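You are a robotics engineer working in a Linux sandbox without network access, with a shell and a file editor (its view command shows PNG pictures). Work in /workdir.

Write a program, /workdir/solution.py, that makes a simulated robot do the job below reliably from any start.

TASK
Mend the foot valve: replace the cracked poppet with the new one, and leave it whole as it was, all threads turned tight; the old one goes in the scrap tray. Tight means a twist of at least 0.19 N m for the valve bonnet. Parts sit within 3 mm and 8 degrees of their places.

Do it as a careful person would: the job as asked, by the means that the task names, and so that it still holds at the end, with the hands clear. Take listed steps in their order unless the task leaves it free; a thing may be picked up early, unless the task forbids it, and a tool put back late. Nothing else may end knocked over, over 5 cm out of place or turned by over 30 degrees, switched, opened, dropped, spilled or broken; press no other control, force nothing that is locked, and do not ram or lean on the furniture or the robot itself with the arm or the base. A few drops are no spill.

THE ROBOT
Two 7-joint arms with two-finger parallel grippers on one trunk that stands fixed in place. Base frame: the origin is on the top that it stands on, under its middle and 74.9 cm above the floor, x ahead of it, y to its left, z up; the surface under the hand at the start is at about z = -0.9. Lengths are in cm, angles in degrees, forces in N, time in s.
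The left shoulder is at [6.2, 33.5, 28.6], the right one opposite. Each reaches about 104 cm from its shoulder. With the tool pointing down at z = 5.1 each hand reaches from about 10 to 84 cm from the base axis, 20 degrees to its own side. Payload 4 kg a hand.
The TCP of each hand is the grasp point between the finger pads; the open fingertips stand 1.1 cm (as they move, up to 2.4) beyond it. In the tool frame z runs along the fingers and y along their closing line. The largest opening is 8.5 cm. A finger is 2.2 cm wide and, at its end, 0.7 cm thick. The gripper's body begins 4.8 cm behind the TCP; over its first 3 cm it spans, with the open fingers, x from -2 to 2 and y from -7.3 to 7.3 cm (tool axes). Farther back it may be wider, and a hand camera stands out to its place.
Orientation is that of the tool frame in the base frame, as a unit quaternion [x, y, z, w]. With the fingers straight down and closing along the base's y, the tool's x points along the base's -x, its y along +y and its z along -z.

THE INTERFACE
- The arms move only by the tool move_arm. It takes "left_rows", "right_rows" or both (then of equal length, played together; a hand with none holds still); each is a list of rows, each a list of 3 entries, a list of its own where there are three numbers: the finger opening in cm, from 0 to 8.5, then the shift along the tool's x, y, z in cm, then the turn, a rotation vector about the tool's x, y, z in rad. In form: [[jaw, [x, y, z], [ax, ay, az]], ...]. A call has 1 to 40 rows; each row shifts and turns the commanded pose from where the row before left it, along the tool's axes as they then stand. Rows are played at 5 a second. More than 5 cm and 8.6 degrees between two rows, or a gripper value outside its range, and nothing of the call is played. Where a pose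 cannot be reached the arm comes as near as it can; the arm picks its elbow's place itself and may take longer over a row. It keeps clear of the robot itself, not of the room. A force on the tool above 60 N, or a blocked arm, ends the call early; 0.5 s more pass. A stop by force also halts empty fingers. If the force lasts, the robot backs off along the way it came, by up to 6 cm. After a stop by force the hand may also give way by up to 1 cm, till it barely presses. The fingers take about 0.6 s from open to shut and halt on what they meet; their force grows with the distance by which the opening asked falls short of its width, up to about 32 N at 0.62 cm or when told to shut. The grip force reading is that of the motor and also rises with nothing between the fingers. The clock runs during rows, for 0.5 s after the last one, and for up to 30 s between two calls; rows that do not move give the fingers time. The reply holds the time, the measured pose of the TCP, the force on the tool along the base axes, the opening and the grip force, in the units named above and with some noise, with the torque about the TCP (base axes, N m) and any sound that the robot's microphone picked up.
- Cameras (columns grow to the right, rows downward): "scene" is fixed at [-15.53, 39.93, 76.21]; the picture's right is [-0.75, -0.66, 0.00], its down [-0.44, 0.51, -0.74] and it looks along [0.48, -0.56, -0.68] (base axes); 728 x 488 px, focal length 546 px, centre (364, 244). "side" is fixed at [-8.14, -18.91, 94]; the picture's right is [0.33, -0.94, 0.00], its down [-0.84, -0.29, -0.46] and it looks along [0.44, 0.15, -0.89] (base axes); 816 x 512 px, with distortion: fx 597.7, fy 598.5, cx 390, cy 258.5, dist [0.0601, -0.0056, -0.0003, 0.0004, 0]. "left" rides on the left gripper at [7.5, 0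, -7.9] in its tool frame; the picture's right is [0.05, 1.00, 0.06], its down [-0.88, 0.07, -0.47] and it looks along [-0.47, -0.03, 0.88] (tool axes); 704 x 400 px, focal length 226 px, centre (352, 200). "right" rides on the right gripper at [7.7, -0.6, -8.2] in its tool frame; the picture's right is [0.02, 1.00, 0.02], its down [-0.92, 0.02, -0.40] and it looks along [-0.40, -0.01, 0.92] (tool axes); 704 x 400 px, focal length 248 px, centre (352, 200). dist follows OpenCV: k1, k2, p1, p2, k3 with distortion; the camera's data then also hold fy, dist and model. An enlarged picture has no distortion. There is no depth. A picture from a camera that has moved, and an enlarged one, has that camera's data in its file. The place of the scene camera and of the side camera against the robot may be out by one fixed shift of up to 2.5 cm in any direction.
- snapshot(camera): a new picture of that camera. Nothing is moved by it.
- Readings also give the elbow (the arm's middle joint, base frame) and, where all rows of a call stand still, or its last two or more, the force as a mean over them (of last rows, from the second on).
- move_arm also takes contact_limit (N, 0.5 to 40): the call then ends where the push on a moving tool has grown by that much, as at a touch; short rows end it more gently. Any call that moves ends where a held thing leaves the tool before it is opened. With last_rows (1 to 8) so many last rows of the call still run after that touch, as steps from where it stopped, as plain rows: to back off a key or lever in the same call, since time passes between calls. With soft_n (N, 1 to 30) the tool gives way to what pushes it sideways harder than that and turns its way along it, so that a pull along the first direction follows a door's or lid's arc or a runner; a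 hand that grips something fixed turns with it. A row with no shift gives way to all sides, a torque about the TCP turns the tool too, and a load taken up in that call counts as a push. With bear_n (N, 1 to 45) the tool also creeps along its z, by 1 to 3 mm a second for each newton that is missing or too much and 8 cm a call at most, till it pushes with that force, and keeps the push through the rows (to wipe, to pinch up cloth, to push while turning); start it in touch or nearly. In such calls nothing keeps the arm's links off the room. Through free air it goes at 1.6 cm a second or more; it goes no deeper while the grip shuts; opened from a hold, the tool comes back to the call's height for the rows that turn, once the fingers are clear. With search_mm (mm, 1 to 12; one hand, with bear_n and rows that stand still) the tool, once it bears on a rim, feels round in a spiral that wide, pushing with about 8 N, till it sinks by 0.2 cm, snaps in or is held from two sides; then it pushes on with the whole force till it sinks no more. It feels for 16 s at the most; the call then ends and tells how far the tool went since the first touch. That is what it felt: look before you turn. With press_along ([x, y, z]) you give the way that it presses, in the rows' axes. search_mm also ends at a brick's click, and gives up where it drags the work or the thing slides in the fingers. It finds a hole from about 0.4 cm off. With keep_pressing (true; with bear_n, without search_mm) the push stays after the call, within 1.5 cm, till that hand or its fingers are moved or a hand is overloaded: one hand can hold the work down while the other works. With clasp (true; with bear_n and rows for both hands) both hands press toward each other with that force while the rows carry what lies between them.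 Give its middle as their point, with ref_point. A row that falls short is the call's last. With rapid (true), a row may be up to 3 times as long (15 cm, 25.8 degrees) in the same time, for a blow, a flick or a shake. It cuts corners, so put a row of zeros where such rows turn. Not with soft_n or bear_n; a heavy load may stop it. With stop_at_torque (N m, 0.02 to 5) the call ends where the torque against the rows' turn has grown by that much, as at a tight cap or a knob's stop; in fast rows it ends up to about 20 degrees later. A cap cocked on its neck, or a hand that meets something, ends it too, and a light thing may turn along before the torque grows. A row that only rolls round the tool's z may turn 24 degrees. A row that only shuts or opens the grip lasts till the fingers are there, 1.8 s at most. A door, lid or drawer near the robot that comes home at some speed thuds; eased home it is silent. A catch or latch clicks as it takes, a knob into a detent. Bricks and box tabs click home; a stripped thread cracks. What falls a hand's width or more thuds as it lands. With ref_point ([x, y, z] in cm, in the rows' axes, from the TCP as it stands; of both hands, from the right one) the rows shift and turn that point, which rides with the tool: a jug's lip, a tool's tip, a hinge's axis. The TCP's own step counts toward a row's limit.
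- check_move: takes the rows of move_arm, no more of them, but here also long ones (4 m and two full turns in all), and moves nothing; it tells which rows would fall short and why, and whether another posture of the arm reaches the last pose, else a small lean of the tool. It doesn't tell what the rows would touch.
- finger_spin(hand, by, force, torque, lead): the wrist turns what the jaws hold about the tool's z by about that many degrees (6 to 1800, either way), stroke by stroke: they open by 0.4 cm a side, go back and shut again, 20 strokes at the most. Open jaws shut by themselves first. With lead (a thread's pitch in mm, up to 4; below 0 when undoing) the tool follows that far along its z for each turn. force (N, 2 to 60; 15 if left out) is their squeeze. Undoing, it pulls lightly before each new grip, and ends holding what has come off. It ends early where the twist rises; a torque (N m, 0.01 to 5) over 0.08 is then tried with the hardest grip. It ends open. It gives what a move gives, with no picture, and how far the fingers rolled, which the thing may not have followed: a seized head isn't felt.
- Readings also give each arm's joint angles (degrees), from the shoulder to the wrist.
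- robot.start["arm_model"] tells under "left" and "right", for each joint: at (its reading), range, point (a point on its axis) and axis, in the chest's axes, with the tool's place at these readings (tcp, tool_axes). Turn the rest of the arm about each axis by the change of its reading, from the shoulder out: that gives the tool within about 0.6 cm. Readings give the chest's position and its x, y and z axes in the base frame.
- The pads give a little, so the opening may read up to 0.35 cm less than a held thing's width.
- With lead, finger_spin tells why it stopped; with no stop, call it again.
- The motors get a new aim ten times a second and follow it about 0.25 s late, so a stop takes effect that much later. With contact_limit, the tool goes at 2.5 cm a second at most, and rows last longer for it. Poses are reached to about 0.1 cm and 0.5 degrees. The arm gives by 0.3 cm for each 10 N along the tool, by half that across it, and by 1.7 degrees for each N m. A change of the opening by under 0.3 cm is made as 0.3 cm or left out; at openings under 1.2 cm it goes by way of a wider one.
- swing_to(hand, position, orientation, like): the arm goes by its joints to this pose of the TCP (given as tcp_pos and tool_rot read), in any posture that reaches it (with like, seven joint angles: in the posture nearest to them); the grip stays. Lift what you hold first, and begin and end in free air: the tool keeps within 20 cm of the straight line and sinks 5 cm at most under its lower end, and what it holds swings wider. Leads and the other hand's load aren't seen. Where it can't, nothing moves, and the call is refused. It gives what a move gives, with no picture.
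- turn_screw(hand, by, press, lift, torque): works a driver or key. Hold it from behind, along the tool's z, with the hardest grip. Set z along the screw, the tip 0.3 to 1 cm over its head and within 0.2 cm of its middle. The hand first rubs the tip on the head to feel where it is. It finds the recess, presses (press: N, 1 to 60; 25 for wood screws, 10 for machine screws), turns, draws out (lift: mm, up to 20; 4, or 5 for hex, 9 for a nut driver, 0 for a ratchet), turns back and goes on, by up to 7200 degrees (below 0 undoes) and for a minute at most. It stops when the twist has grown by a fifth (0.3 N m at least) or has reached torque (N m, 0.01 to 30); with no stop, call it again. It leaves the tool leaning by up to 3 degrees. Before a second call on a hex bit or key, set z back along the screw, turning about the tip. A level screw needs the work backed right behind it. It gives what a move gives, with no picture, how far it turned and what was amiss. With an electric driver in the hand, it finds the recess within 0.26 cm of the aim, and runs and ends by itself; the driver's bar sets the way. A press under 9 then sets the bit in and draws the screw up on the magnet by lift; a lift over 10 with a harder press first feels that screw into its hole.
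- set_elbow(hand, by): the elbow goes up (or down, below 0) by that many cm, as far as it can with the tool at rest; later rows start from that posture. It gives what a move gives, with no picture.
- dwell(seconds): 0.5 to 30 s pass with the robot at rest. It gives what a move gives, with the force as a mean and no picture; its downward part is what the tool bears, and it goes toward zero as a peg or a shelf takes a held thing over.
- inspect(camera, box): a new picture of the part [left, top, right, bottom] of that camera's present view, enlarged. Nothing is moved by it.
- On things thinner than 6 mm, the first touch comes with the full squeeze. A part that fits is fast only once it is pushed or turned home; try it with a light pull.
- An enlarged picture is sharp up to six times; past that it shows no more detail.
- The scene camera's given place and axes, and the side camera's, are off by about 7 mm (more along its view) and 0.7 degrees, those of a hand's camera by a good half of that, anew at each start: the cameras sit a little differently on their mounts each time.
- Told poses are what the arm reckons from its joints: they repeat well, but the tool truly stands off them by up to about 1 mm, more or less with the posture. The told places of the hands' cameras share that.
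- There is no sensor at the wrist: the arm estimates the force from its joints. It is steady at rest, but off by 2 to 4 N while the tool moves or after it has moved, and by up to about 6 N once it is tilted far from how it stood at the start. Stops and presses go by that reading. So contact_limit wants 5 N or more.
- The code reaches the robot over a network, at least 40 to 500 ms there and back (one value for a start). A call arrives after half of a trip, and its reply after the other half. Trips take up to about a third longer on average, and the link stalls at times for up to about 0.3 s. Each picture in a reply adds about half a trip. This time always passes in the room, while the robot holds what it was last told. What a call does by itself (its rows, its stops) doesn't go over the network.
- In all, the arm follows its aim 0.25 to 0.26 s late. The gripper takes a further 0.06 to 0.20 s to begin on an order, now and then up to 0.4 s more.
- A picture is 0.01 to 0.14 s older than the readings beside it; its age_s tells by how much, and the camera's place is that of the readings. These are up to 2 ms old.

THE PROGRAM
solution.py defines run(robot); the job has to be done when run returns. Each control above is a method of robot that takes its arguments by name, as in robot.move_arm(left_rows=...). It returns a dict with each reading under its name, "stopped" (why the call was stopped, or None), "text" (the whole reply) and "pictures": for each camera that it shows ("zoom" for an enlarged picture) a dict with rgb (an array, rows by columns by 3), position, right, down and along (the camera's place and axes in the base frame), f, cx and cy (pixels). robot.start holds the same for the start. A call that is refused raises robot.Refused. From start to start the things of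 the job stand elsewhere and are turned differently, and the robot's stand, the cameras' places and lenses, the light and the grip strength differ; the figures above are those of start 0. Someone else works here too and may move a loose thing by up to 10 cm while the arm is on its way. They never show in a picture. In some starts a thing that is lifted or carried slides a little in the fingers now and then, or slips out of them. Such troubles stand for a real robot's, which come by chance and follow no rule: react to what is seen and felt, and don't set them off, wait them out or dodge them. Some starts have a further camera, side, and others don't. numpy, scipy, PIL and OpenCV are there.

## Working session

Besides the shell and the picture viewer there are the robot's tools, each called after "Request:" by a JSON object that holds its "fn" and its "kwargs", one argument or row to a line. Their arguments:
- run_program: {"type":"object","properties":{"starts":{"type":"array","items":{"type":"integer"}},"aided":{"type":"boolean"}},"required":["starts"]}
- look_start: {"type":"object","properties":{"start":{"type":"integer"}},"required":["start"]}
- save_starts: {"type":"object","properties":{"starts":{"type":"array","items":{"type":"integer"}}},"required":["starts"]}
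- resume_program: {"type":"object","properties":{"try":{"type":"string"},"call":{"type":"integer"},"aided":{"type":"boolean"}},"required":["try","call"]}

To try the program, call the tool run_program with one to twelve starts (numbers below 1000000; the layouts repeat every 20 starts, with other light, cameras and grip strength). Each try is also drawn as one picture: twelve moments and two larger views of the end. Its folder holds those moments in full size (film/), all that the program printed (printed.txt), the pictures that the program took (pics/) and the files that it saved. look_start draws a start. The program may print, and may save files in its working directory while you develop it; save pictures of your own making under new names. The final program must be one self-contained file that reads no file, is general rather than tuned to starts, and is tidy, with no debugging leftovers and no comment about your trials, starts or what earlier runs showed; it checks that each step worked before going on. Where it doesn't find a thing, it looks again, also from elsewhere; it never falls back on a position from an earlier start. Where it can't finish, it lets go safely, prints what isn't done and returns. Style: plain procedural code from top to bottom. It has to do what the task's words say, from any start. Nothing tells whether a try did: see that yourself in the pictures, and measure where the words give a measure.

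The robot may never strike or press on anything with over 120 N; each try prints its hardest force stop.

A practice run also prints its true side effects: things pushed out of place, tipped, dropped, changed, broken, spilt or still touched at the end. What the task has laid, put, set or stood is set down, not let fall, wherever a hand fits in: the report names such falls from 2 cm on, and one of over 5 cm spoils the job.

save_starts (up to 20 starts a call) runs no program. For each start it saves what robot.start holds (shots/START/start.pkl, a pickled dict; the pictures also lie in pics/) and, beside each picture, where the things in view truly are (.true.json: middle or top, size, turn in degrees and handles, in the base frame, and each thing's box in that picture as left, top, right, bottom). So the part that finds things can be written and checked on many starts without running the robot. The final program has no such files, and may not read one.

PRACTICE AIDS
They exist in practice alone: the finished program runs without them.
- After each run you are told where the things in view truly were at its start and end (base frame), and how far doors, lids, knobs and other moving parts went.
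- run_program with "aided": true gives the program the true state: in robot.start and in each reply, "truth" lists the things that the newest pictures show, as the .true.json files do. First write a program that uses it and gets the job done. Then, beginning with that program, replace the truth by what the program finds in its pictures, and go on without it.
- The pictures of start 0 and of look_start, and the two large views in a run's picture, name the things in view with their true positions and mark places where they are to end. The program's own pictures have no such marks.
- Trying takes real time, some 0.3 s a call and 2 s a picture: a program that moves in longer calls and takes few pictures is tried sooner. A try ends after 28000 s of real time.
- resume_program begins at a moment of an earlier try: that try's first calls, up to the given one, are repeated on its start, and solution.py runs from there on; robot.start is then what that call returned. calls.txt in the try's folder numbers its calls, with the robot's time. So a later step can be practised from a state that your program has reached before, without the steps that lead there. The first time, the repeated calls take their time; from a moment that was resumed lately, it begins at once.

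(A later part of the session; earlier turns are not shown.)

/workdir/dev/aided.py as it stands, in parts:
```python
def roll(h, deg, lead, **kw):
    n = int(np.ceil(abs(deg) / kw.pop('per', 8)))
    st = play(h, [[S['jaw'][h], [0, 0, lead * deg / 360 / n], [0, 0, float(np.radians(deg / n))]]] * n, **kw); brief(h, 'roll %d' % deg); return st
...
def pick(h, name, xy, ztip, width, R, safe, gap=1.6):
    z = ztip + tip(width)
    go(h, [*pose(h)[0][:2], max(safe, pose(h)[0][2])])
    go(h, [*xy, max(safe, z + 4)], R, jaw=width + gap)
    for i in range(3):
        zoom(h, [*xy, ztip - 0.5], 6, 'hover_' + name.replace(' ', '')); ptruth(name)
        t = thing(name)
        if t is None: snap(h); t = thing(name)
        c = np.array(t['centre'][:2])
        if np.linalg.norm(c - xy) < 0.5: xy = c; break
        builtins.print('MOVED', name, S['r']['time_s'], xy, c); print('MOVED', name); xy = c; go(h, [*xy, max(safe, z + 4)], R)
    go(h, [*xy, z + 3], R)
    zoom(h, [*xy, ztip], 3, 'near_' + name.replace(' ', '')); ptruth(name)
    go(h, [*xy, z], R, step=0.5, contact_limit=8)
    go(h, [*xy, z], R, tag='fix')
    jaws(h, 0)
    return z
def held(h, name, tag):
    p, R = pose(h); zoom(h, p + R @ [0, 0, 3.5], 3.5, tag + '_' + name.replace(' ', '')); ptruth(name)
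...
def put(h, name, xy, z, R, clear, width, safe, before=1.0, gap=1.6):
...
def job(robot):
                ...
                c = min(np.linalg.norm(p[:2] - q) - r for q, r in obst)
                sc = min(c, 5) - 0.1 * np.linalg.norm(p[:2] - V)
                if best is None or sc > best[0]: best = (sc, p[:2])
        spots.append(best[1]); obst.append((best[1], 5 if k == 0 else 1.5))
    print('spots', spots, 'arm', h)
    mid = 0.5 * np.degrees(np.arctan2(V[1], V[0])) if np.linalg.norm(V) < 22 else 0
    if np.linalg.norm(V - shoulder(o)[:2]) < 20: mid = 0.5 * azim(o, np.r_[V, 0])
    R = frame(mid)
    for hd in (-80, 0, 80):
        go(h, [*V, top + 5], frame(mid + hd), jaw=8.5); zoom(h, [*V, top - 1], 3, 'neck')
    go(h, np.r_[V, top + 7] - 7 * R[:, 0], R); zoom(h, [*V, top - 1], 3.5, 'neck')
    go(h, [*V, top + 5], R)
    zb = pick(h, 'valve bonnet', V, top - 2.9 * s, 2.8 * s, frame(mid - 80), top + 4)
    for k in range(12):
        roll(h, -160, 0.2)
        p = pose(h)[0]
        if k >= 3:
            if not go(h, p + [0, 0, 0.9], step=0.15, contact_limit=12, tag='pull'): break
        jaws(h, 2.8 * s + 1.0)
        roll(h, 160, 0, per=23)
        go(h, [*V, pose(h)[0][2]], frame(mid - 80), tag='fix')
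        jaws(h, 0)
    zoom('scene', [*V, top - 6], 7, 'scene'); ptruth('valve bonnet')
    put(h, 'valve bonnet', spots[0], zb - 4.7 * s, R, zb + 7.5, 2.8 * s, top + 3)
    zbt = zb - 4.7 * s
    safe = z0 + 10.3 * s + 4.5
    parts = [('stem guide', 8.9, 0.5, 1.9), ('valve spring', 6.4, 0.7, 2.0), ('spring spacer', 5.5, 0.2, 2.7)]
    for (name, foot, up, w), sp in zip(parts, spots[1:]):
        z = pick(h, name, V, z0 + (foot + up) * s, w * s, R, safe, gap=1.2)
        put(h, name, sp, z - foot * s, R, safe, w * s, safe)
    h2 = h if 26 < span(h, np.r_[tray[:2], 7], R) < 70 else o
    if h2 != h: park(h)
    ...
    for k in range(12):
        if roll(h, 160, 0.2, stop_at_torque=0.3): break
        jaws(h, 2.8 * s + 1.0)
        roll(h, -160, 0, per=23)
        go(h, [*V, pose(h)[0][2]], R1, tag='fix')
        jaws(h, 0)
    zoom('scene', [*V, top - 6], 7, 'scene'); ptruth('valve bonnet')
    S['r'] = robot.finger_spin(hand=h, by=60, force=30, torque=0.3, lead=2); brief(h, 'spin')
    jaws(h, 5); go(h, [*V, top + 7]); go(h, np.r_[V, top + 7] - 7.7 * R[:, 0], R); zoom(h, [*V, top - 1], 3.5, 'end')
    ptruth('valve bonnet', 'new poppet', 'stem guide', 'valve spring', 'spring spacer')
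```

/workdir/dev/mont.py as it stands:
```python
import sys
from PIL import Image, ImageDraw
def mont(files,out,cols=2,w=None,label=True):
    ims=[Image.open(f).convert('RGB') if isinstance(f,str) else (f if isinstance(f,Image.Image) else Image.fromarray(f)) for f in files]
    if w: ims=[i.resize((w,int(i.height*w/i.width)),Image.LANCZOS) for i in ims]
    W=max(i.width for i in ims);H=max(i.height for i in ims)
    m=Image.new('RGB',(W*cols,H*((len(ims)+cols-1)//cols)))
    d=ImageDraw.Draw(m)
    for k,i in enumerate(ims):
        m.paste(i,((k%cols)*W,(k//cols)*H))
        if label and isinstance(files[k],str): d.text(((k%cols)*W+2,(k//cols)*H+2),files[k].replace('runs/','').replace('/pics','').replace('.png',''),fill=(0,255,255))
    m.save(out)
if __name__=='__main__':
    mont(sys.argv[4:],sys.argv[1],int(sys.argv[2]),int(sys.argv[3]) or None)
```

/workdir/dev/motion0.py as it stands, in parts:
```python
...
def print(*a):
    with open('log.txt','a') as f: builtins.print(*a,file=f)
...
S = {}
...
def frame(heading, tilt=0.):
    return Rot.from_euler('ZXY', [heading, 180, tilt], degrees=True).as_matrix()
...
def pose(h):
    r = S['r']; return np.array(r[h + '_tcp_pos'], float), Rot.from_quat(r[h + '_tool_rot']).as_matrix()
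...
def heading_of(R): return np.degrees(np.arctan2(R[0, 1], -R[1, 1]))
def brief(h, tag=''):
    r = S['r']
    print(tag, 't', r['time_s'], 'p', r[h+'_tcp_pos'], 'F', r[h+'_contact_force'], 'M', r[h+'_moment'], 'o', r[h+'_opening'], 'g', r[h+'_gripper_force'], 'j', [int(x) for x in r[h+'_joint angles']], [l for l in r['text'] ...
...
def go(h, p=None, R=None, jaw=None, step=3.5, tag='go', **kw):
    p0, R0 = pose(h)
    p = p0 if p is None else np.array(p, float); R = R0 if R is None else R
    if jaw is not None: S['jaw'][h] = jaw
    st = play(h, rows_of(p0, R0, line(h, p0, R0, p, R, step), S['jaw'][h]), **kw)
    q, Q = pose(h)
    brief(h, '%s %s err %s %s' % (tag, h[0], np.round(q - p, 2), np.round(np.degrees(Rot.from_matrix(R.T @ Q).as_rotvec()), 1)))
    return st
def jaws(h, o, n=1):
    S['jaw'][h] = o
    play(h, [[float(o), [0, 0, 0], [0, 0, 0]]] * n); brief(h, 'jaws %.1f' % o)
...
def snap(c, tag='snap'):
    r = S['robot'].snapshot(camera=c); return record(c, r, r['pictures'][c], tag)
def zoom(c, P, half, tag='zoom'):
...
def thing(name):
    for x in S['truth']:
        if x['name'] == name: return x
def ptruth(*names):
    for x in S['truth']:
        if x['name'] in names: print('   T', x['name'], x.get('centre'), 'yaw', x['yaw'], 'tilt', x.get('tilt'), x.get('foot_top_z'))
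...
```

View /tmp/m.png

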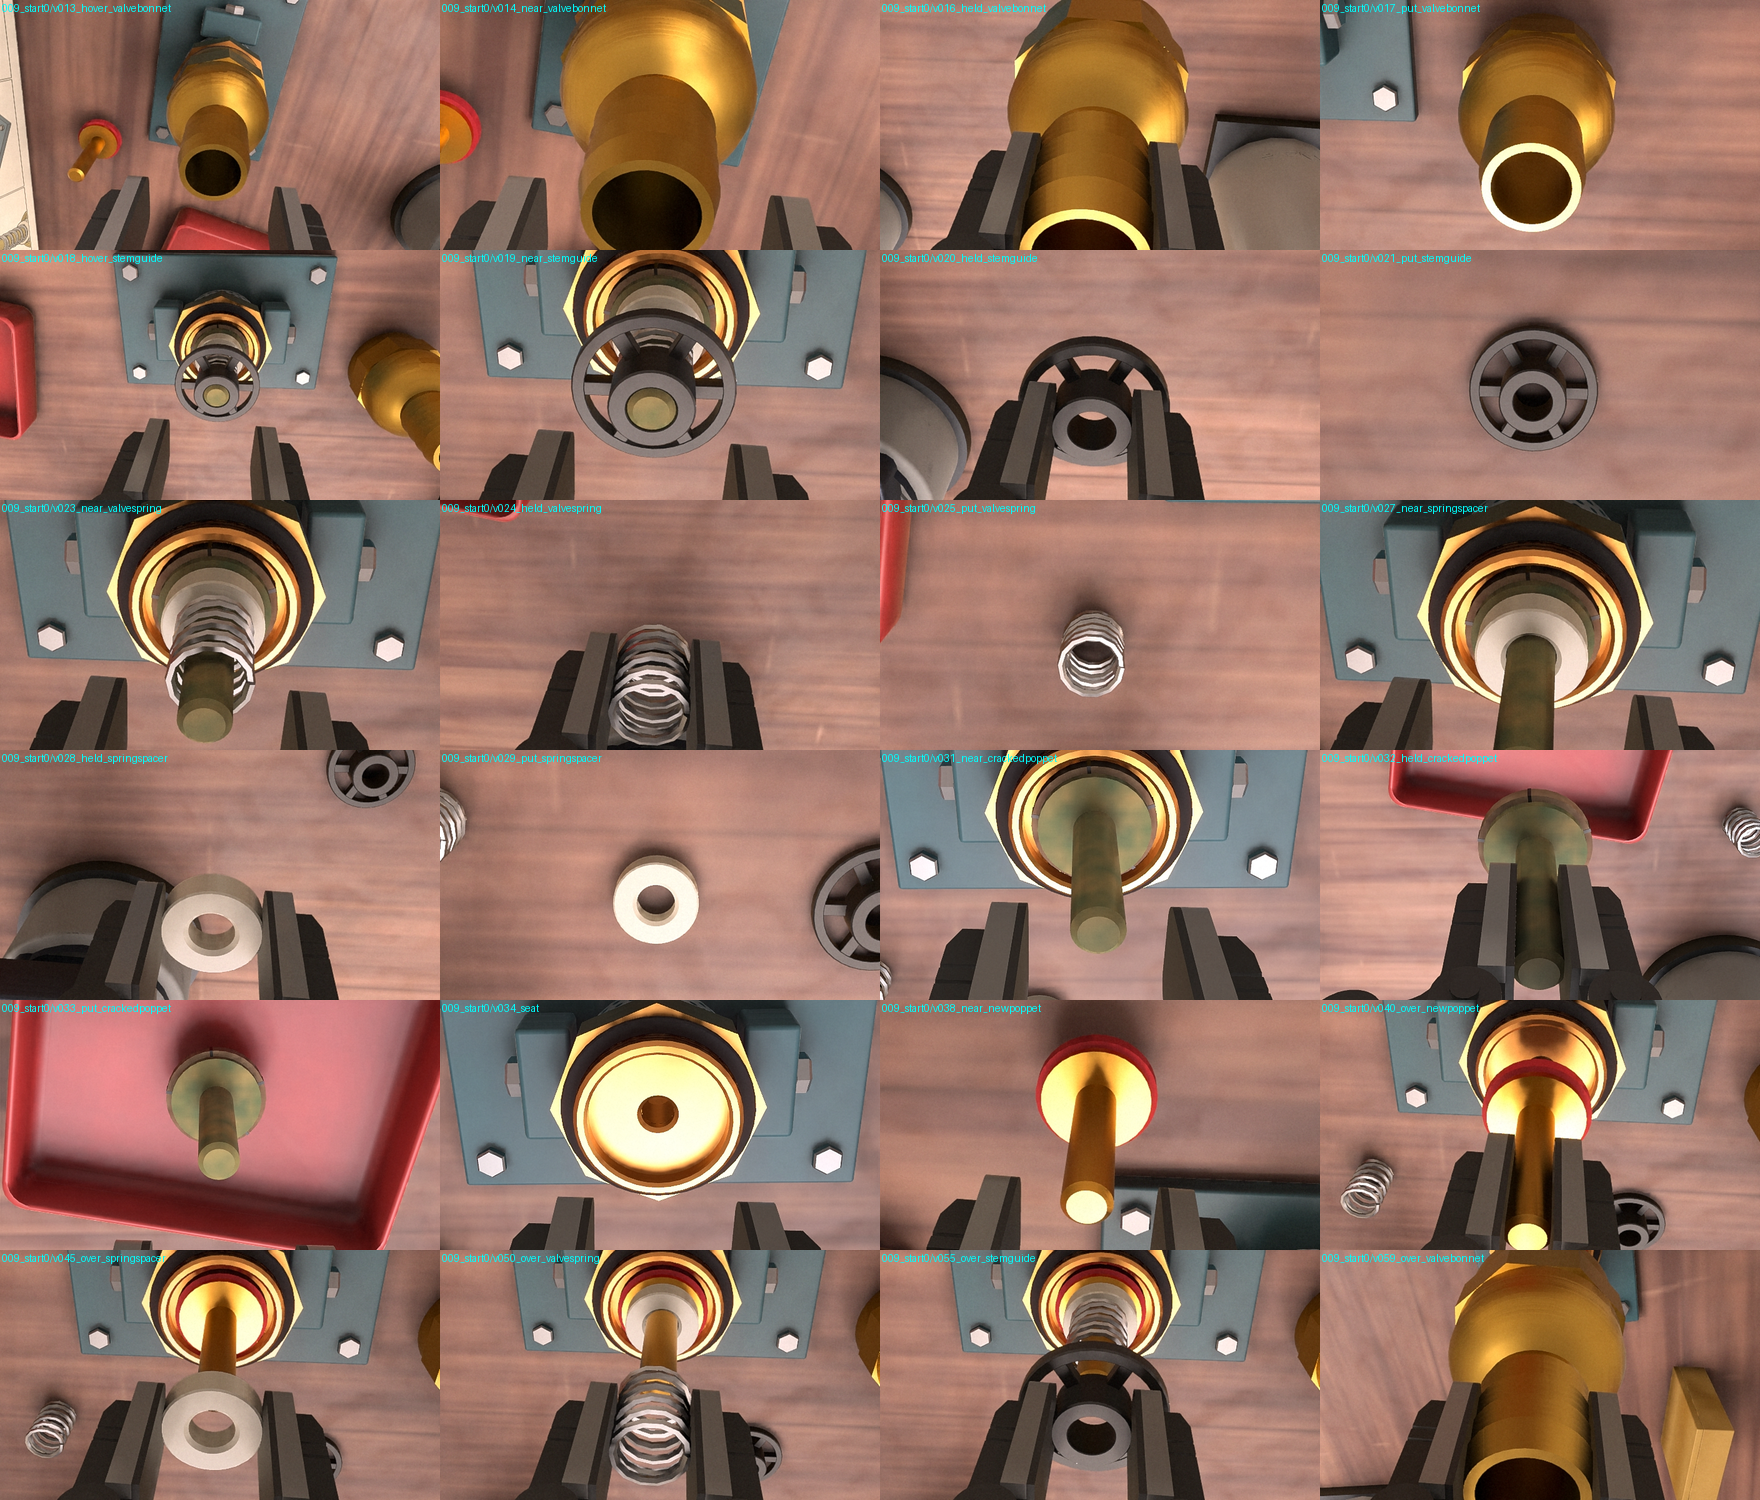

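```bash
cd /workdir && for s in 0 5; do echo == $s; grep -E "^(roll 160|spin)" runs/009_start$s/log.txt | tail -9 | cut -c1-330; done; grep -E "^(roll -160)" runs/009_start0/log.txt | head -8 | cut -c1-200; tail -5 runs/009_start0/calls.txt | cut -c1-200; cat runs/009_start0/printed.txt | head -20
```

```text
== 0
roll 160 t 110.6 p [23.54, -7.62, 13.14] F [-0.4, 0.5, -0.6] M [-0.05, -0.18, 0.14] o 3.79 g 0.1 j [24, 62, -84, 100, 63, 80, -41] []
roll 160 t 122.5 p [23.48, -7.74, 13.28] F [-0.7, -0.4, 0.6] M [0.06, -0.17, 0.22] o 3.79 g 0.0 j [24, 67, -91, 100, 67, 86, -44] []
roll 160 t 371.5 p [23.54, -7.68, 13.56] F [-3.5, 2.8, -4.7] M [0.0, -0.24, 0.26] o 2.81 g 31.7 j [40, 35, -39, 100, 27, 53, -11] []
roll 160 t 381.5 p [23.51, -7.65, 13.5] F [-0.1, 0.1, -0.1] M [0.2, -0.09, 0.22] o 3.05 g 31.3 j [87, 31, 30, 102, -19, 51, 32] []
roll 160 t 394.0 p [23.5, -7.64, 13.5] F [0.7, -0.3, -0.5] M [0.08, -0.04, 0.28] o 2.81 g 31.6 j [87, 31, 30, 102, -19, 51, 32] []
roll 160 t 406.6 p [23.51, -7.68, 13.56] F [-0.8, -1.1, 0.3] M [-0.06, -0.25, 0.18] o 3.05 g 31.9 j [87, 31, 30, 102, -19, 51, 32] []
roll 160 t 417.9 p [23.52, -7.65, 13.54] F [1.2, 1.7, -0.2] M [-0.16, -0.22, 0.16] o 2.81 g 32.0 j [87, 31, 29, 102, -19, 51, 31] []
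roll 160 t 431.5 p [23.51, -7.63, 13.54] F [0.1, -0.3, -0.6] M [0.14, -0.07, 0.1] o 3.05 g 31.4 j [89, 31, 33, 102, -21, 51, 24] ['stopped in row 20 (left hand): the torque grew by the amount asked; the commanded pose is now the measured one']
spin t 438.3 p [23.61, -7.58, 13.53] F [0.0, 0.3, -0.8] M [-0.14, 0.06, 0.08] o 4.68 g 0.0 j [63, 29, -3, 101, 2, 48, 61] ['fingers rolled: 60.0', 'strokes: 1']
== 5
roll 160 t 98.2 p [27.26, -8.41, 13.77] F [-1.1, 0.1, -1.2] M [-0.09, -0.24, 0.24] o 3.87 g 0.1 j [22, 63, -84, 95, 63, 82, -35] []
roll 160 t 110.4 p [27.18, -8.31, 13.94] F [0.0, 0.0, -0.9] M [-0.21, -0.14, 0.2] o 3.87 g 0.0 j [23, 55, -75, 95, 55, 74, -29] []
roll 160 t 122.5 p [27.17, -8.5, 14.09] F [1.1, 0.3, -0.1] M [0.1, -0.11, 0.0] o 3.87 g 0.0 j [23, 55, -74, 95, 55, 74, -29] []
roll 160 t 379.9 p [27.21, -8.4, 14.27] F [-0.6, 0.5, -10.4] M [0.11, -0.25, 0.19] o 2.88 g 34.9 j [30, 43, -55, 95, 39, 62, -17] []
roll 160 t 392.2 p [27.21, -8.36, 14.37] F [1.7, 0.7, -0.1] M [0.05, -0.25, 0.19] o 3.12 g 35.2 j [78, 32, 24, 97, -15, 53, 31] []
roll 160 t 403.8 p [27.22, -8.34, 14.32] F [-0.9, 0.5, -0.4] M [0.11, -0.45, 0.13] o 2.88 g 34.6 j [85, 34, 35, 97, -22, 55, 38] []
roll 160 t 416.9 p [27.21, -8.34, 14.35] F [-2.4, 2.7, -0.9] M [-0.11, -0.48, 0.07] o 3.12 g 34.9 j [89, 35, 41, 98, -27, 56, 41] []
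roll 160 t 424.0 p [27.26, -8.35, 14.41] F [-0.5, 0.3, 0.3] M [0.2, -0.5, 0.05] o 2.88 g 34.5 j [104, 51, 76, 98, -52, 74, -80] ['stopped in row 4 (left hand): the torque grew by the amount asked; the commanded pose is now the measured one']
spin t 437.5 p [27.24, -8.37, 14.39] F [-0.3, 1.3, -1.2] M [-0.28, -0.26, 0.0] o 4.48 g 0.1 j [85, 33, 34, 97, -22, 55, -46] ['fingers rolled: 60.0', 'strokes: 2']
roll -160 t 60.7 p [23.5, -7.66, 13.09] F [2.0, 0.9, 2.5] M [0.35, -0.01, 0.04] o 2.81 g 32.4 j [74, 29, 11, 102, -6, 48, -140] []
roll -160 t 70.7 p [23.49, -7.71, 13.08] F [1.5, -1.7, 2.5] M [-0.08, -0.21, 0.05] o 3.05 g 32.0 j [48, 32, -26, 101, 18, 50, -163] []
roll -160 t 81.2 p [23.5, -7.65, 13.04] F [0.2, 4.3, 3.8] M [0.21, 0.03, 0.04] o 2.81 g 31.9 j [43, 34, -34, 101, 24, 51, -169] []
roll -160 t 92.4 p [23.52, -7.71, 13.1] F [0.8, 0.2, 2.9] M [-0.02, -0.12, 0.0] o 3.05 g 31.4 j [38, 37, -44, 100, 31, 54, -175] []
roll -160 t 104.8 p [23.52, -7.7, 13.14] F [-0.1, -0.2, 3.9] M [0.12, 0.16, 0.12] o 2.81 g 31.9 j [38, 37, -44, 100, 31, 54, -175] []
roll -160 t 116.8 p [23.49, -7.68, 13.24] F [1.3, 3.4, 3.0] M [-0.12, 0.0, 0.18] o 3.05 g 31.9 j [39, 36, -41, 100, 29, 53, -173] []
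roll -160 t 128.8 p [23.51, -7.72, 13.27] F [-0.4, -0.7, 0.8] M [0.08, -0.16, 0.19] o 2.81 g 31.5 j [37, 37, -44, 100, 31, 54, -175] []
roll -160 t 375.0 p [23.58, -7.78, 13.62] F [0.9, 0.5, -0.3] M [-0.01, 0.18, 0.06] o 3.79 g 0.1 j [109, 46, 71, 103, -48, 67, -101] []
308 438.3 s finger_spin
309 439.5 s move_arm
310 440.5 s move_arm
311 444.4 s move_arm
312 444.5 s inspect
```

```bash
cd /workdir && ls runs/009_start0/film; python dev/mont.py /tmp/m.png 2 0 $(ls runs/009_start0/film/* | sed -n '2p;5p;7p;9p')
```

```text
00_0s.png
01_32s.png
02_61s.png
03_81s.png
04_105s.png
05_131s.png
06_163s.png
07_203s.png
08_258s.png
09_303s.png
10_375s.png
11_445s.png
```

View /tmp/m.png

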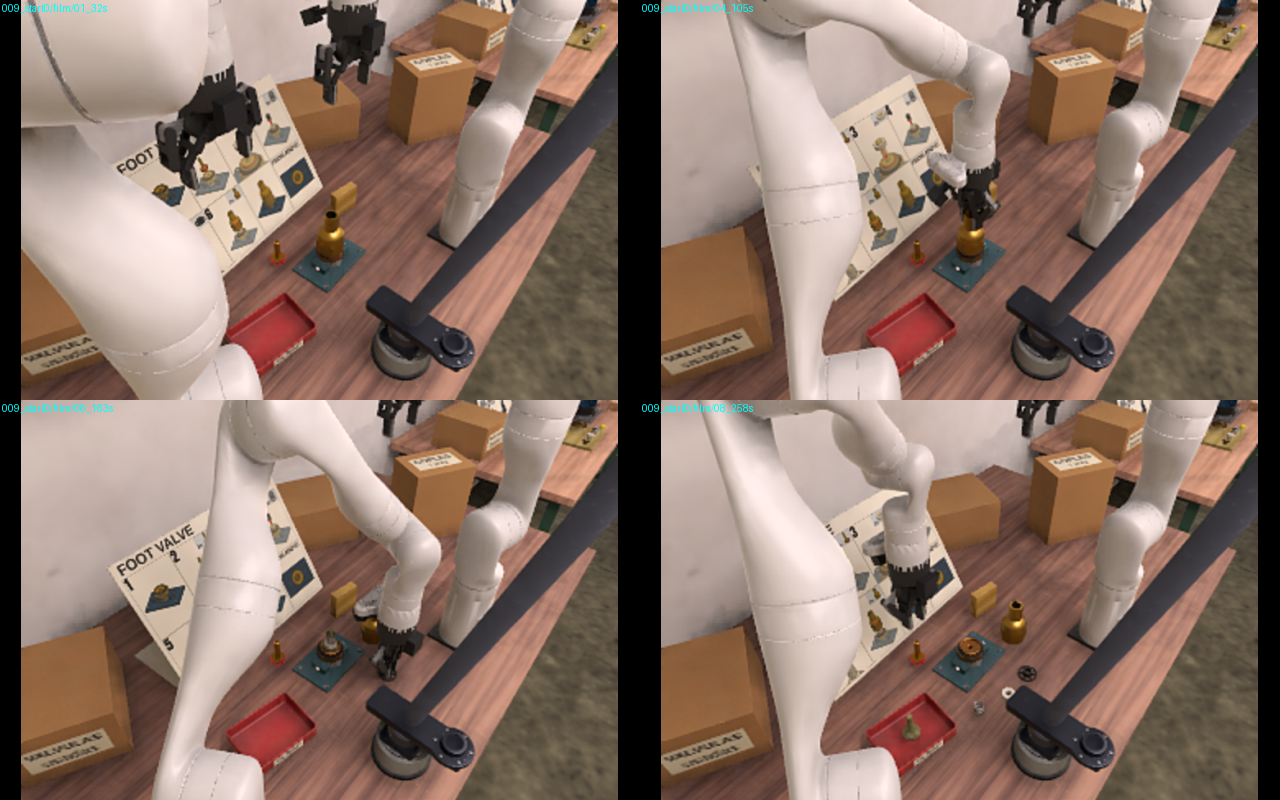

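```bash
cd /workdir && cat dev/motion0.py > solution.py && cat >> solution.py <<'EOF'
def run(robot):
    S.update(robot=robot, r=robot.start, jaw={'left':0,'right':8.5}, cams={})
    h='left'
    def tb(tag):
        r=robot.snapshot(camera=h)
        b=[x for x in r.get('truth') or [] if x['name']=='valve bonnet']
        builtins.print(tag, [(x['centre'],x['yaw']) for x in b], 't',S['r']['time_s'],'hd', round(heading_of(pose(h)[1])),'M',S['r'][h+'_moment'][2], [l for l in S['r']['text'].split('\n') if not l.startswith(('left', 'right', 'chest', 'time_s'))])
    tb('start'); p=pose(h)[0]
    for tq in (0.1,0.1,0.1,0.1,0.2,0.2,0.3,0.3,0.4,0.4,0.5,0.6,0.8,1.0,1.5,2.5):
        jaws(h,4.5); go(h,p,frame(45))
        S['r']=robot.finger_spin(hand=h,by=90,force=30,torque=tq,lead=2); tb(tq)
EOF
sed -n '300,312p' runs/009_start0/calls.txt
```

```text
300 413.3 s move_arm
301 417.9 s move_arm
302 418.8 s move_arm
303 421.9 s move_arm
304 422.7 s move_arm
305 423.8 s move_arm
306 431.5 s move_arm
307 431.6 s inspect
308 438.3 s finger_spin
309 439.5 s move_arm
310 440.5 s move_arm
311 444.4 s move_arm
312 444.5 s inspect
```

Request:
{"fn": "resume_program", "kwargs": {
  "try": "009_start0",
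  "call": 306,
  "aided": true
}}

```text
start 0: the program ran to its end; ended at 659 s after 65 calls; force stops 0; side effects: none; picture: runs/011_start0/film.png
truly, at the start (base frame, cm): new poppet middle [31.7, 0.0, 2.5], turned 153.0 degrees; stem guide middle [23.5, -7.7, 8.6], turned -87.0 degrees; valve bonnet middle [23.5, -7.7, 8.6], turned -87.0 degrees; scrap tray top [19.9, 13.5, -0.5], turned -99.0 degrees; leaflet middle [48.5, -2.6, 12.7], turned -86.0 degrees; float arm carton middle [59.8, -42.6, 5.4], turned -25.0 degrees; poppet block middle [31.5, -22.1, 2.4], turned -97.0 degrees; check valve carton middle [50.9, 35.7, 5.4], turned -116.0 degrees
truly, at the end (base frame, cm): new poppet middle [23.5, -7.7, 6.0], turned 151.0 degrees; stem guide middle [23.5, -7.7, 8.6], turned -87.0 degrees; valve bonnet middle [23.5, -7.7, 8.6], turned 5.0 degrees; cracked poppet middle [19.9, 13.6, 2.9], turned -88.0 degrees; scrap tray top [19.9, 13.5, -0.5], turned -99.0 degrees; poppet block middle [31.5, -22.1, 2.4], turned -97.0 degrees; leaflet middle [48.5, -2.6, 12.7], turned -86.0 degrees; scrap tray middle [19.9, 13.5, 0.6], turned -99.0 degrees; coupling carton middle [35.6, -65.7, 9.8], turned -116.0 degrees; float arm carton middle [59.8, -42.6, 5.4], turned -25.0 degrees
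start [([23.5, -7.7, 8.7], 62.0)] t 431.5 hd -70 M 0.1 ['stopped in row 20 (left hand): the torque grew by the amount asked; the commanded pose is now the measured one']
0.1 [([23.5, -7.7, 8.6], 17.0)] t 450.2 hd 38 M 0.14 ['fingers rolled: 42.0', 'strokes: 2', 'stopped: the twist at the wrist rose to the torque asked for']
0.1 [([23.5, -7.7, 8.6], 13.0)] t 464.2 hd 36 M 0.08 ['fingers rolled: 2.0', 'strokes: 2', 'stopped: the twist at the wrist rose to the torque asked for']
0.1 [([23.5, -7.7, 8.6], 10.0)] t 478.2 hd 34 M 0.08 ['fingers rolled: 11.0', 'strokes: 2', 'stopped: the twist at the wrist rose to the torque asked for']
0.1 [([23.5, -7.7, 8.6], 7.0)] t 492.4 hd 30 M 0.19 ['fingers rolled: 11.0', 'strokes: 2', 'stopped: the twist at the wrist rose to the torque asked for']
0.2 [([23.5, -7.7, 8.6], 5.0)] t 506.4 hd 27 M 0.06 ['fingers rolled: 12.0', 'strokes: 2', 'stopped: the twist at the wrist rose to the torque asked for']
0.2 [([23.5, -7.7, 8.6], 5.0)] t 521.4 hd 28 M 0.02 ['fingers rolled: 18.0', 'strokes: 2', 'stopped: the twist at the wrist rose to the torque asked for']
0.3 [([23.5, -7.7, 8.6], 5.0)] t 536.4 hd 27 M 0.11 ['fingers rolled: 18.0', 'strokes: 2', 'stopped: the twist at the wrist rose to the torque asked for']
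0.3 [([23.5, -7.7, 8.6], 5.0)] t 551.9 hd 28 M 0.15 ['fingers rolled: 18.0', 'strokes: 2', 'stopped: the twist at the wrist rose to the torque asked for']
0.4 [([23.5, -7.7, 8.6], 5.0)] t 567.1 hd 25 M 0.08 ['fingers rolled: 11.0', 'strokes: 2', 'stopped: the twist at the wrist rose to the torque asked for']
0.4 [([23.5, -7.7, 8.6], 5.0)] t 581.7 hd 24 M -0.02 ['fingers rolled: 11.0', 'strokes: 2', 'stopped: the twist at the wrist rose to the torque asked for']
0.5 [([23.5, -7.7, 8.6], 5.0)] t 599.9 hd -46 M 0.21 ['fingers rolled: 90.0', 'strokes: 3']
0.6 [([23.5, -7.7, 8.6], 5.0)] t 612.2 hd -45 M -0.01 ['fingers rolled: 90.0', 'strokes: 2']
0.8 [([23.5, -7.7, 8.6], 5.0)] t 624.1 hd -45 M -0.06 ['fingers rolled: 90.0', 'strokes: 2']
1.0 [([23.5, -7.7, 8.6], 5.0)] t 636.1 hd -45 M 0.18 ['fingers rolled: 90.0', 'strokes: 2']
1.5 [([23.5, -7.7, 8.6], 5.0)] t 647.4 hd -45 M 0.18 ['fingers rolled: 90.0', 'strokes: 2']
2.5 [([23.5, -7.7, 8.6], 5.0)] t 658.7 hd -45 M 0.07 ['fingers rolled: 90.0', 'strokes: 2']
```

```bash
cd /workdir
python - <<'EOF'
s=open('dev/aided.py').read()
s=s.replace("""    zoom(h, [*xy, ztip], 3, 'near_' + name.replace(' ', '')); ptruth(name)
""","""    zoom(h, [*xy, ztip], 3, 'near_' + name.replace(' ', '')); ptruth(name)
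    t = thing(name)
    if t is None or np.linalg.norm(np.array(t['centre'][:2]) - xy) > 0.4:
        go(h, [*xy, 25], R, jaw=8.5); snap(h, 'moved'); t = thing(name); builtins.print('MOVED near', name, S['r']['time_s'], xy, t and (t['centre'], t.get('tilt')))
        return pick(h, name, np.array(t['centre'][:2]), ztip, width, R, safe, gap)
""")
s=s.replace("""    jaws(h, 0)
    return z
""","""    jaws(h, 0); S['ref'] = None; inhand(h, name, 'grip')
    return z
def inhand(h, name, tag, look=True):
    if look: S['truth'] = S['robot'].snapshot(camera=h).get('truth') or []
    t = thing(name); p, R = pose(h)
    if not t: return
    d = R.T @ (np.array(t['centre']) - p); print('   INHAND', name, tag, d.round(2), t.get('tilt'))
    if S['ref'] is None: S['ref'] = d
    elif np.linalg.norm(d - S['ref']) > 0.22 or (t.get('tilt') or 0) > 3:
        builtins.print('SLIDE', name, tag, S['r']['time_s'], (d - S['ref']).round(2), t.get('tilt'), S['r'][h + '_opening']); S['ref'] = d
""")
s=s.replace("""ptruth(name)
    if S['r'][h + '_opening'] < 0.5:""","""ptruth(name); inhand(h, name, tag, False)
    if S['r'][h + '_opening'] < 0.5:""")
s=s.replace("""    put(h, 'valve bonnet', spots[0]""","""    S['ref'] = None; inhand(h, 'valve bonnet', 'free')
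    put(h, 'valve bonnet', spots[0]""")
a=s.index("    for k in range(12):\n        if roll(h, 160, 0.2"); b=s.index("    jaws(h, 5); go(h, [*V, top + 7])")
s=s[:a]+"""    for k in range(14):
        S['r'] = robot.finger_spin(hand=h, by=135, force=30, torque=0.3, lead=2); brief(h, 'spin')
        stop = 'twist' in S['r']['text']
        jaws(h, 4.2); go(h, [*V, zb + 0.2], R1)
        if stop: break
    for k in range(3):
        jaws(h, 0); roll(h, 12, 0, per=3); jaws(h, 0, 5); a = S['r'][h + '_moment'][2]; oo = S['r'][h + '_opening']; g = S['r'][h + '_gripper_force']
        jaws(h, 4.2); jaws(h, 4.2, 5); print('TWIST', a, S['r'][h + '_moment'][2], oo, g); snap(h, 'tw'); ptruth('valve bonnet')
"""+s[b:]
s=s.replace("    for hd in (-80, 0, 80):\n        go(h, [*V, top + 5], frame(mid + hd), jaw=8.5); zoom(h, [*V, top - 1], 3, 'neck')","    for hd in (-80, 0, 80):\n        go(h, [*V, top + 5], frame(mid + hd), jaw=8.5); zoom(h, [*V, top - 2], 4, 'neck')")
open('dev/aided2.py','w').write(s)
EOF
cat dev/motion0.py dev/aided2.py > solution.py; python -c "import ast;ast.parse(open('solution.py').read())"
```

```text
(no output)
```

Request:
{"fn": "run_program", "kwargs": {
  "starts": [20,21,22,23,24,27,28,11,12,18,19,14],
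  "aided": true
}}

```text
start 20: the program ran to its end; ended at 538 s after 337 calls; force stops 0; side effects: none; picture: runs/012_start20/film.png
truly, at the start (base frame, cm): new poppet middle [31.7, 0.0, 2.5], turned 153.0 degrees; stem guide middle [23.5, -7.7, 8.6], turned -87.0 degrees; valve bonnet middle [23.5, -7.7, 8.6], turned -87.0 degrees; scrap tray top [19.9, 13.5, -0.5], turned -99.0 degrees; leaflet middle [48.5, -2.6, 12.7], turned -86.0 degrees; poppet block middle [31.5, -22.1, 2.4], turned -98.0 degrees; float arm carton middle [59.7, -42.6, 5.4], turned -25.0 degrees; scrap tray middle [19.9, 13.5, 0.6], turned -99.0 degrees
truly, at the end (base frame, cm): new poppet middle [23.5, -7.7, 6.0], turned 152.0 degrees; spring spacer middle [23.5, -7.8, 5.0], turned -86.0 degrees; stem guide middle [23.5, -7.7, 8.6], turned -88.0 degrees; valve bonnet middle [23.5, -7.7, 8.6], turned 5.0 degrees; cracked poppet middle [19.9, 13.4, 2.9], turned -87.0 degrees; scrap tray top [19.9, 13.5, -0.5], turned -99.0 degrees; poppet block middle [31.5, -22.1, 2.4], turned -98.0 degrees; scrap tray middle [19.9, 13.5, 0.6], turned -99.0 degrees; leaflet middle [48.5, -2.6, 12.7], turned -86.0 degrees; coupling carton middle [35.5, -65.7, 9.8], turned -116.0 degrees; float arm carton middle [59.7, -42.6, 5.4], turned -25.0 degrees

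start 21: the program ran to its end; ended at 580 s after 335 calls; force stops 0; side effects: none; picture: runs/012_start21/film.png
truly, at the start (base frame, cm): new poppet middle [18.4, -15.2, 3.2], turned 137.0 degrees; stem guide middle [25.3, 2.3, 9.5], turned -86.0 degrees; valve bonnet middle [25.3, 2.3, 9.5], turned -86.0 degrees; scrap tray top [21.9, 19.3, 0.0], turned -100.0 degrees; leaflet middle [47.1, 6.3, 12.4], turned -89.0 degrees; poppet block middle [29.8, -12.5, 0.7], turned -99.0 degrees; scrap tray middle [21.9, 19.3, 1.1], turned -100.0 degrees
truly, at the end (base frame, cm): new poppet middle [25.3, 2.2, 6.7], turned 137.0 degrees; spring spacer middle [25.4, 2.2, 5.8], turned -86.0 degrees; valve spring middle [25.3, 2.2, 7.5], turned -86.0 degrees; stem guide middle [25.4, 2.2, 9.5], turned -85.0 degrees; valve bonnet middle [25.3, 2.3, 9.5], turned 19.0 degrees; cracked poppet middle [22.0, 19.3, 3.6], turned -86.0 degrees; scrap tray top [21.9, 19.3, 0.0], turned -100.0 degrees; scrap tray middle [21.9, 19.3, 1.1], turned -100.0 degrees; poppet block middle [29.8, -12.5, 0.7], turned -99.0 degrees; leaflet middle [47.1, 6.3, 12.4], turned -89.0 degrees; check valve carton middle [55.2, 49.5, 5.2], turned -41.0 degrees; suction hose coil middle [26.1, 66.6, 3.5], turned -86.0 degrees

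start 22: the program ran to its end; ended at 560 s after 347 calls; force stops 0; side effects: none; picture: runs/012_start22/film.png
truly, at the start (base frame, cm): new poppet middle [19.4, 12.0, 4.0], turned 83.0 degrees; stem guide middle [22.9, 6.6, 9.4], turned -89.0 degrees; valve bonnet middle [22.9, 6.6, 9.4], turned -89.0 degrees; scrap tray top [18.6, 32.2, 0.1], turned -90.0 degrees; leaflet middle [48.6, 0.6, 13.0], turned -89.0 degrees; check valve carton middle [47.4, 42.6, 10.2], turned -147.0 degrees; suction hose coil middle [31.0, 67.8, 3.6], turned -54.0 degrees; poppet block middle [20.4, -13.1, 0.8], turned -88.0 degrees; scrap tray middle [18.6, 32.2, 1.2], turned -90.0 degrees
truly, at the end (base frame, cm): new poppet middle [22.9, 6.6, 6.7], turned 83.0 degrees; spring spacer middle [22.9, 6.6, 5.8], turned -88.0 degrees; stem guide middle [22.9, 6.6, 9.4], turned -89.0 degrees; valve bonnet middle [22.9, 6.6, 9.4], turned 50.0 degrees; cracked poppet middle [18.6, 32.2, 3.6], turned -88.0 degrees; scrap tray top [18.6, 32.2, 0.1], turned -90.0 degrees; poppet block middle [20.4, -13.1, 0.8], turned -88.0 degrees; check valve carton middle [47.4, 42.6, 10.2], turned -147.0 degrees; scrap tray middle [18.6, 32.2, 1.2], turned -90.0 degrees; leaflet middle [48.6, 0.6, 13.0], turned -89.0 degrees; suction hose coil middle [31.0, 67.8, 3.6], turned -54.0 degrees

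start 23: the program ran to its end; ended at 588 s after 329 calls; force stops 0; side effects: none; picture: runs/012_start23/film.png
truly, at the start (base frame, cm): new poppet middle [20.2, -11.1, 3.4], turned 72.0 degrees; stem guide middle [29.0, -8.7, 9.6], turned -96.0 degrees; valve bonnet middle [29.0, -8.7, 9.7], turned -96.0 degrees; scrap tray top [22.1, 10.0, 0.3], turned -95.0 degrees; leaflet middle [56.7, -14.9, 12.3], turned -92.0 degrees; scrap tray middle [22.1, 10.0, 1.4], turned -95.0 degrees; poppet block middle [34.3, -33.7, 1.0], turned -121.0 degrees
truly, at the end (base frame, cm): new poppet middle [28.9, -8.7, 6.9], turned 73.0 degrees; spring spacer middle [28.9, -8.7, 6.0], turned -96.0 degrees; stem guide middle [29.0, -8.6, 9.6], turned -97.0 degrees; valve bonnet middle [29.0, -8.7, 9.7], turned 11.0 degrees; cracked poppet middle [22.1, 10.1, 3.8], turned -96.0 degrees; scrap tray top [22.1, 10.0, 0.3], turned -95.0 degrees; scrap tray middle [22.1, 10.0, 1.4], turned -95.0 degrees; poppet block middle [34.3, -33.7, 1.0], turned -121.0 degrees; leaflet middle [56.7, -14.9, 12.3], turned -92.0 degrees; float arm carton middle [55.2, -54.5, 6.1], turned -62.0 degrees; coupling carton middle [31.2, -71.8, 6.1], turned -92.0 degrees

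start 24: the program ran to its end; ended at 539 s after 347 calls; force stops 0; side effects: none; picture: runs/012_start24/film.png
truly, at the start (base frame, cm): new poppet middle [33.1, -16.7, 2.5], turned 139.0 degrees; stem guide middle [23.9, -9.4, 8.5], turned -93.0 degrees; valve bonnet middle [23.9, -9.4, 8.5], turned -93.0 degrees; scrap tray top [23.8, 13.5, -0.5], turned -134.0 degrees; poppet block middle [19.2, -30.3, 2.4], turned -121.0 degrees; float arm carton middle [50.7, -54.8, 9.3], turned -100.0 degrees; leaflet middle [56.1, -14.4, 11.4], turned -102.0 degrees; scrap tray middle [23.8, 13.5, 0.5], turned -134.0 degrees
truly, at the end (base frame, cm): new poppet middle [23.9, -9.5, 5.9], turned 140.0 degrees; spring spacer middle [23.9, -9.5, 5.0], turned -93.0 degrees; valve spring middle [24.0, -9.5, 6.6], turned -93.0 degrees; stem guide middle [23.9, -9.5, 8.5], turned -93.0 degrees; valve bonnet middle [23.9, -9.4, 8.5], turned 46.0 degrees; cracked poppet middle [23.8, 13.4, 2.9], turned -94.0 degrees; scrap tray top [23.8, 13.5, -0.5], turned -134.0 degrees; poppet block middle [19.2, -30.3, 2.4], turned -121.0 degrees; scrap tray middle [23.8, 13.5, 0.5], turned -134.0 degrees; float arm carton middle [50.7, -54.8, 9.3], turned -100.0 degrees; coupling carton middle [28.5, -70.6, 9.3], turned -128.0 degrees; leaflet middle [56.1, -14.4, 11.4], turned -102.0 degrees

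start 27: the program ran to its end; ended at 553 s after 336 calls; force stops 0; side effects: none; picture: runs/012_start27/film.png
truly, at the start (base frame, cm): new poppet middle [12.8, -20.5, 2.8], turned 47.0 degrees; stem guide middle [20.9, 2.6, 9.0], turned -84.0 degrees; valve bonnet middle [20.9, 2.6, 9.0], turned -84.0 degrees; scrap tray top [29.4, 24.1, -0.3], turned -90.0 degrees; leaflet middle [53.9, 11.3, 12.5], turned -90.0 degrees; check valve carton middle [50.8, 45.7, 5.7], turned -94.0 degrees; poppet block middle [25.6, -15.9, 0.4], turned -99.0 degrees; scrap tray middle [29.4, 24.1, 0.9], turned -90.0 degrees
truly, at the end (base frame, cm): new poppet middle [20.9, 2.6, 6.3], turned 47.0 degrees; spring spacer middle [20.9, 2.7, 5.4], turned -83.0 degrees; stem guide middle [20.9, 2.7, 9.0], turned -83.0 degrees; valve bonnet middle [20.9, 2.6, 9.0], turned -74.0 degrees; scrap tray top [29.4, 24.1, -0.3], turned -90.0 degrees; poppet block middle [25.6, -15.9, 0.4], turned -99.0 degrees; scrap tray middle [29.4, 24.1, 0.9], turned -90.0 degrees; check valve carton middle [50.8, 45.7, 5.7], turned -94.0 degrees; leaflet middle [53.9, 11.3, 12.5], turned -90.0 degrees

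start 28: the program ran to its end; ended at 553 s after 340 calls; force stops 0; side effects: none; picture: runs/012_start28/film.png
truly, at the start (base frame, cm): new poppet middle [33.4, -9.6, 2.5], turned 78.0 degrees; stem guide middle [24.4, -10.7, 8.4], turned -90.0 degrees; valve bonnet middle [24.4, -10.7, 8.4], turned -90.0 degrees; cracked poppet middle [24.4, -10.7, 5.8], turned -90.0 degrees; scrap tray top [21.4, 12.3, -0.5], turned -52.0 degrees; check valve carton middle [53.2, 22.7, 5.6], turned -80.0 degrees; leaflet middle [50.3, -14.5, 12.3], turned -85.0 degrees; poppet block middle [33.0, -19.6, 2.4], turned -95.0 degrees; float arm carton middle [56.1, -53.5, 5.6], turned -115.0 degrees; coupling carton middle [38.4, -70.1, 5.6], turned -118.0 degrees
truly, at the end (base frame, cm): new poppet middle [24.4, -10.7, 5.8], turned 78.0 degrees; spring spacer middle [24.4, -10.7, 4.9], turned -90.0 degrees; stem guide middle [24.4, -10.7, 8.4], turned -89.0 degrees; valve bonnet middle [24.4, -10.7, 8.4], turned -1.0 degrees; cracked poppet middle [21.5, 12.3, 2.9], turned -91.0 degrees; scrap tray top [21.4, 12.3, -0.5], turned -52.0 degrees; poppet block middle [33.0, -19.6, 2.4], turned -95.0 degrees; scrap tray middle [21.4, 12.3, 0.6], turned -52.0 degrees; leaflet middle [50.3, -14.5, 12.3], turned -85.0 degrees; float arm carton middle [56.1, -53.5, 5.6], turned -115.0 degrees; coupling carton middle [38.4, -70.1, 5.6], turned -118.0 degrees

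start 11: the program crashed; ended at 67 s after 37 calls; force stops 0; side effects: none; picture: runs/012_start11/film.png
truly, at the start (base frame, cm): new poppet middle [33.4, -25.3, 2.7], turned -119.0 degrees; stem guide middle [25.3, -9.5, 9.0], turned -97.0 degrees; valve bonnet middle [25.3, -9.5, 9.0], turned -97.0 degrees; cracked poppet middle [25.3, -9.5, 6.3], turned -97.0 degrees; scrap tray top [28.9, 12.6, -0.5], turned -74.0 degrees; leaflet middle [52.3, -9.8, 13.3], turned -90.0 degrees; check valve carton middle [61.9, 27.3, 9.5], turned -109.0 degrees; poppet block middle [23.6, -25.4, 0.2], turned -116.0 degrees; scrap tray middle [28.9, 12.6, 0.5], turned -74.0 degrees
truly, at the end (base frame, cm): 
Traceback (most recent call last):
  File "solution.py", line 164, in run
    try: job(robot)
         ~~~^^^^^^^
  File "solution.py", line 195, in job
    zb = pick(h, 'valve bonnet', V, top - 2.9 * s, 2.8 * s, frame(mid - 80), top + 4)
  File "solution.py", line 121, in pick
    c = np.array(t['centre'][:2])
                 ~^^^^^^^^^^
TypeError: 'NoneType' object is not subscriptable

start 12: the program ran to its end; ended at 568 s after 338 calls; force stops 0; side effects: none; picture: runs/012_start12/film.png
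truly, at the start (base frame, cm): new poppet middle [15.9, -5.2, 3.0], turned -90.0 degrees; stem guide middle [24.7, -7.8, 9.0], turned -89.0 degrees; valve bonnet middle [24.7, -7.8, 9.0], turned -89.0 degrees; scrap tray top [13.9, 12.2, -0.1], turned -70.0 degrees; leaflet middle [51.1, -11.3, 13.7], turned -101.0 degrees; poppet block middle [32.9, -17.0, 0.6], turned -104.0 degrees; float arm carton middle [60.4, -48.9, 5.4], turned -99.0 degrees
truly, at the end (base frame, cm): new poppet middle [24.7, -7.8, 6.4], turned -90.0 degrees; spring spacer middle [24.6, -7.8, 5.5], turned -72.0 degrees; valve spring middle [40.3, -3.1, 0.6], turned -87.0 degrees; stem guide middle [24.7, -7.8, 6.6], turned -100.0 degrees; valve bonnet middle [24.7, -7.8, 9.0], turned -78.0 degrees; cracked poppet middle [14.0, 12.2, 3.3], turned -85.0 degrees; scrap tray top [13.9, 12.2, -0.1], turned -70.0 degrees; poppet block middle [32.9, -17.0, 0.6], turned -104.0 degrees; scrap tray middle [13.9, 12.2, 0.9], turned -70.0 degrees; leaflet middle [51.1, -11.3, 13.7], turned -101.0 degrees; float arm carton middle [60.4, -48.9, 5.4], turned -99.0 degrees; coupling carton middle [30.8, -71.0, 5.4], turned -114.0 degrees
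203.9 stopped in row 5 (left hand): the held thing left the tool; the commanded pose is now the measured one
MOVED valve spring 349.6 [ 16. -17.] [ 27.7 -18.9]
SLIDE valve spring held 363.4 [-0.14 -0.01 -0.06] 89 2.48
SLIDE valve spring over 365.6 [0.07 0.04 0.02] 89 2.48
SLIDE valve bonnet over 414.9 [-0.    0.07  0.66] 0 2.81

start 18: the program ran to its end; ended at 590 s after 348 calls; force stops 0; side effects: none; picture: runs/012_start18/film.png
truly, at the start (base frame, cm): new poppet middle [11.2, -17.3, 2.7], turned 72.0 degrees; stem guide middle [26.4, -6.8, 8.6], turned -85.0 degrees; valve bonnet middle [26.4, -6.8, 8.6], turned -85.0 degrees; cracked poppet middle [26.4, -6.8, 6.0], turned -85.0 degrees; scrap tray top [20.0, 16.2, -0.3], turned -107.0 degrees; leaflet middle [57.4, -7.5, 13.4], turned -78.0 degrees; poppet block middle [37.4, -18.5, 0.4], turned -173.0 degrees; check valve carton middle [50.2, 31.7, 5.6], turned 100.0 degrees
truly, at the end (base frame, cm): new poppet middle [26.4, -6.8, 6.0], turned 72.0 degrees; spring spacer middle [26.4, -6.9, 5.1], turned -85.0 degrees; stem guide middle [26.4, -6.8, 8.6], turned -84.0 degrees; valve bonnet middle [26.4, -6.8, 8.6], turned -51.0 degrees; cracked poppet middle [20.1, 16.2, 3.1], turned -84.0 degrees; scrap tray top [20.0, 16.2, -0.3], turned -107.0 degrees; poppet block middle [37.4, -18.5, 0.4], turned -173.0 degrees; scrap tray middle [20.0, 16.2, 0.8], turned -107.0 degrees; coupling carton middle [44.3, -66.2, 8.7], turned 114.0 degrees; leaflet middle [57.4, -7.5, 13.4], turned -78.0 degrees; float arm carton middle [60.7, -42.9, 5.6], turned -82.0 degrees

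start 19: the program ran to its end; ended at 672 s after 336 calls; force stops 0; side effects: none; picture: runs/012_start19/film.png
truly, at the start (base frame, cm): new poppet middle [22.5, -15.1, 2.7], turned -39.0 degrees; stem guide middle [27.2, -3.5, 9.0], turned -85.0 degrees; valve bonnet middle [27.2, -3.5, 9.0], turned -85.0 degrees; scrap tray top [19.1, 14.2, -0.5], turned -72.0 degrees; leaflet middle [62.7, -1.1, 13.3], turned -85.0 degrees; check valve carton middle [50.5, 42.0, 10.6], turned -133.0 degrees; poppet block middle [46.0, -16.2, 0.2], turned -53.0 degrees; scrap tray middle [19.1, 14.2, 0.7], turned -72.0 degrees
truly, at the end (base frame, cm): new poppet middle [27.1, -3.5, 6.2], turned -38.0 degrees; spring spacer middle [27.1, -3.5, 5.3], turned -84.0 degrees; stem guide middle [27.1, -3.5, 9.0], turned -85.0 degrees; valve bonnet middle [27.2, -3.5, 9.0], turned 30.0 degrees; cracked poppet middle [19.1, 14.2, 3.1], turned -85.0 degrees; scrap tray top [19.1, 14.2, -0.5], turned -72.0 degrees; scrap tray middle [19.1, 14.2, 0.7], turned -72.0 degrees; poppet block middle [46.0, -16.2, 0.2], turned -53.0 degrees; float arm carton middle [58.4, -39.4, 5.1], turned -64.0 degrees; coupling carton middle [37.8, -66.9, 5.1], turned -112.0 degrees; leaflet middle [62.7, -1.1, 13.3], turned -85.0 degrees

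start 14: the program crashed; ended at 53 s after 37 calls; force stops 0; side effects: none; picture: runs/012_start14/film.png
truly, at the start (base frame, cm): new poppet middle [12.4, -26.7, 2.7], turned -165.0 degrees; stem guide middle [25.4, -3.8, 8.9], turned -94.0 degrees; valve bonnet middle [25.4, -3.8, 8.9], turned -94.0 degrees; scrap tray top [27.6, 20.4, -0.3], turned -100.0 degrees; leaflet middle [50.6, -2.2, 12.5], turned -89.0 degrees; poppet block middle [19.8, -18.5, 0.3], turned -75.0 degrees; check valve carton middle [58.2, 37.3, 5.6], turned -57.0 degrees; float arm carton middle [52.0, -38.6, 5.6], turned -76.0 degrees
truly, at the end (base frame, cm): 
Traceback (most recent call last):
  File "solution.py", line 164, in run
    try: job(robot)
         ~~~^^^^^^^
  File "solution.py", line 195, in job
    zb = pick(h, 'valve bonnet', V, top - 2.9 * s, 2.8 * s, frame(mid - 80), top + 4)
  File "solution.py", line 121, in pick
    c = np.array(t['centre'][:2])
                 ~^^^^^^^^^^
TypeError: 'NoneType' object is not subscriptable
```

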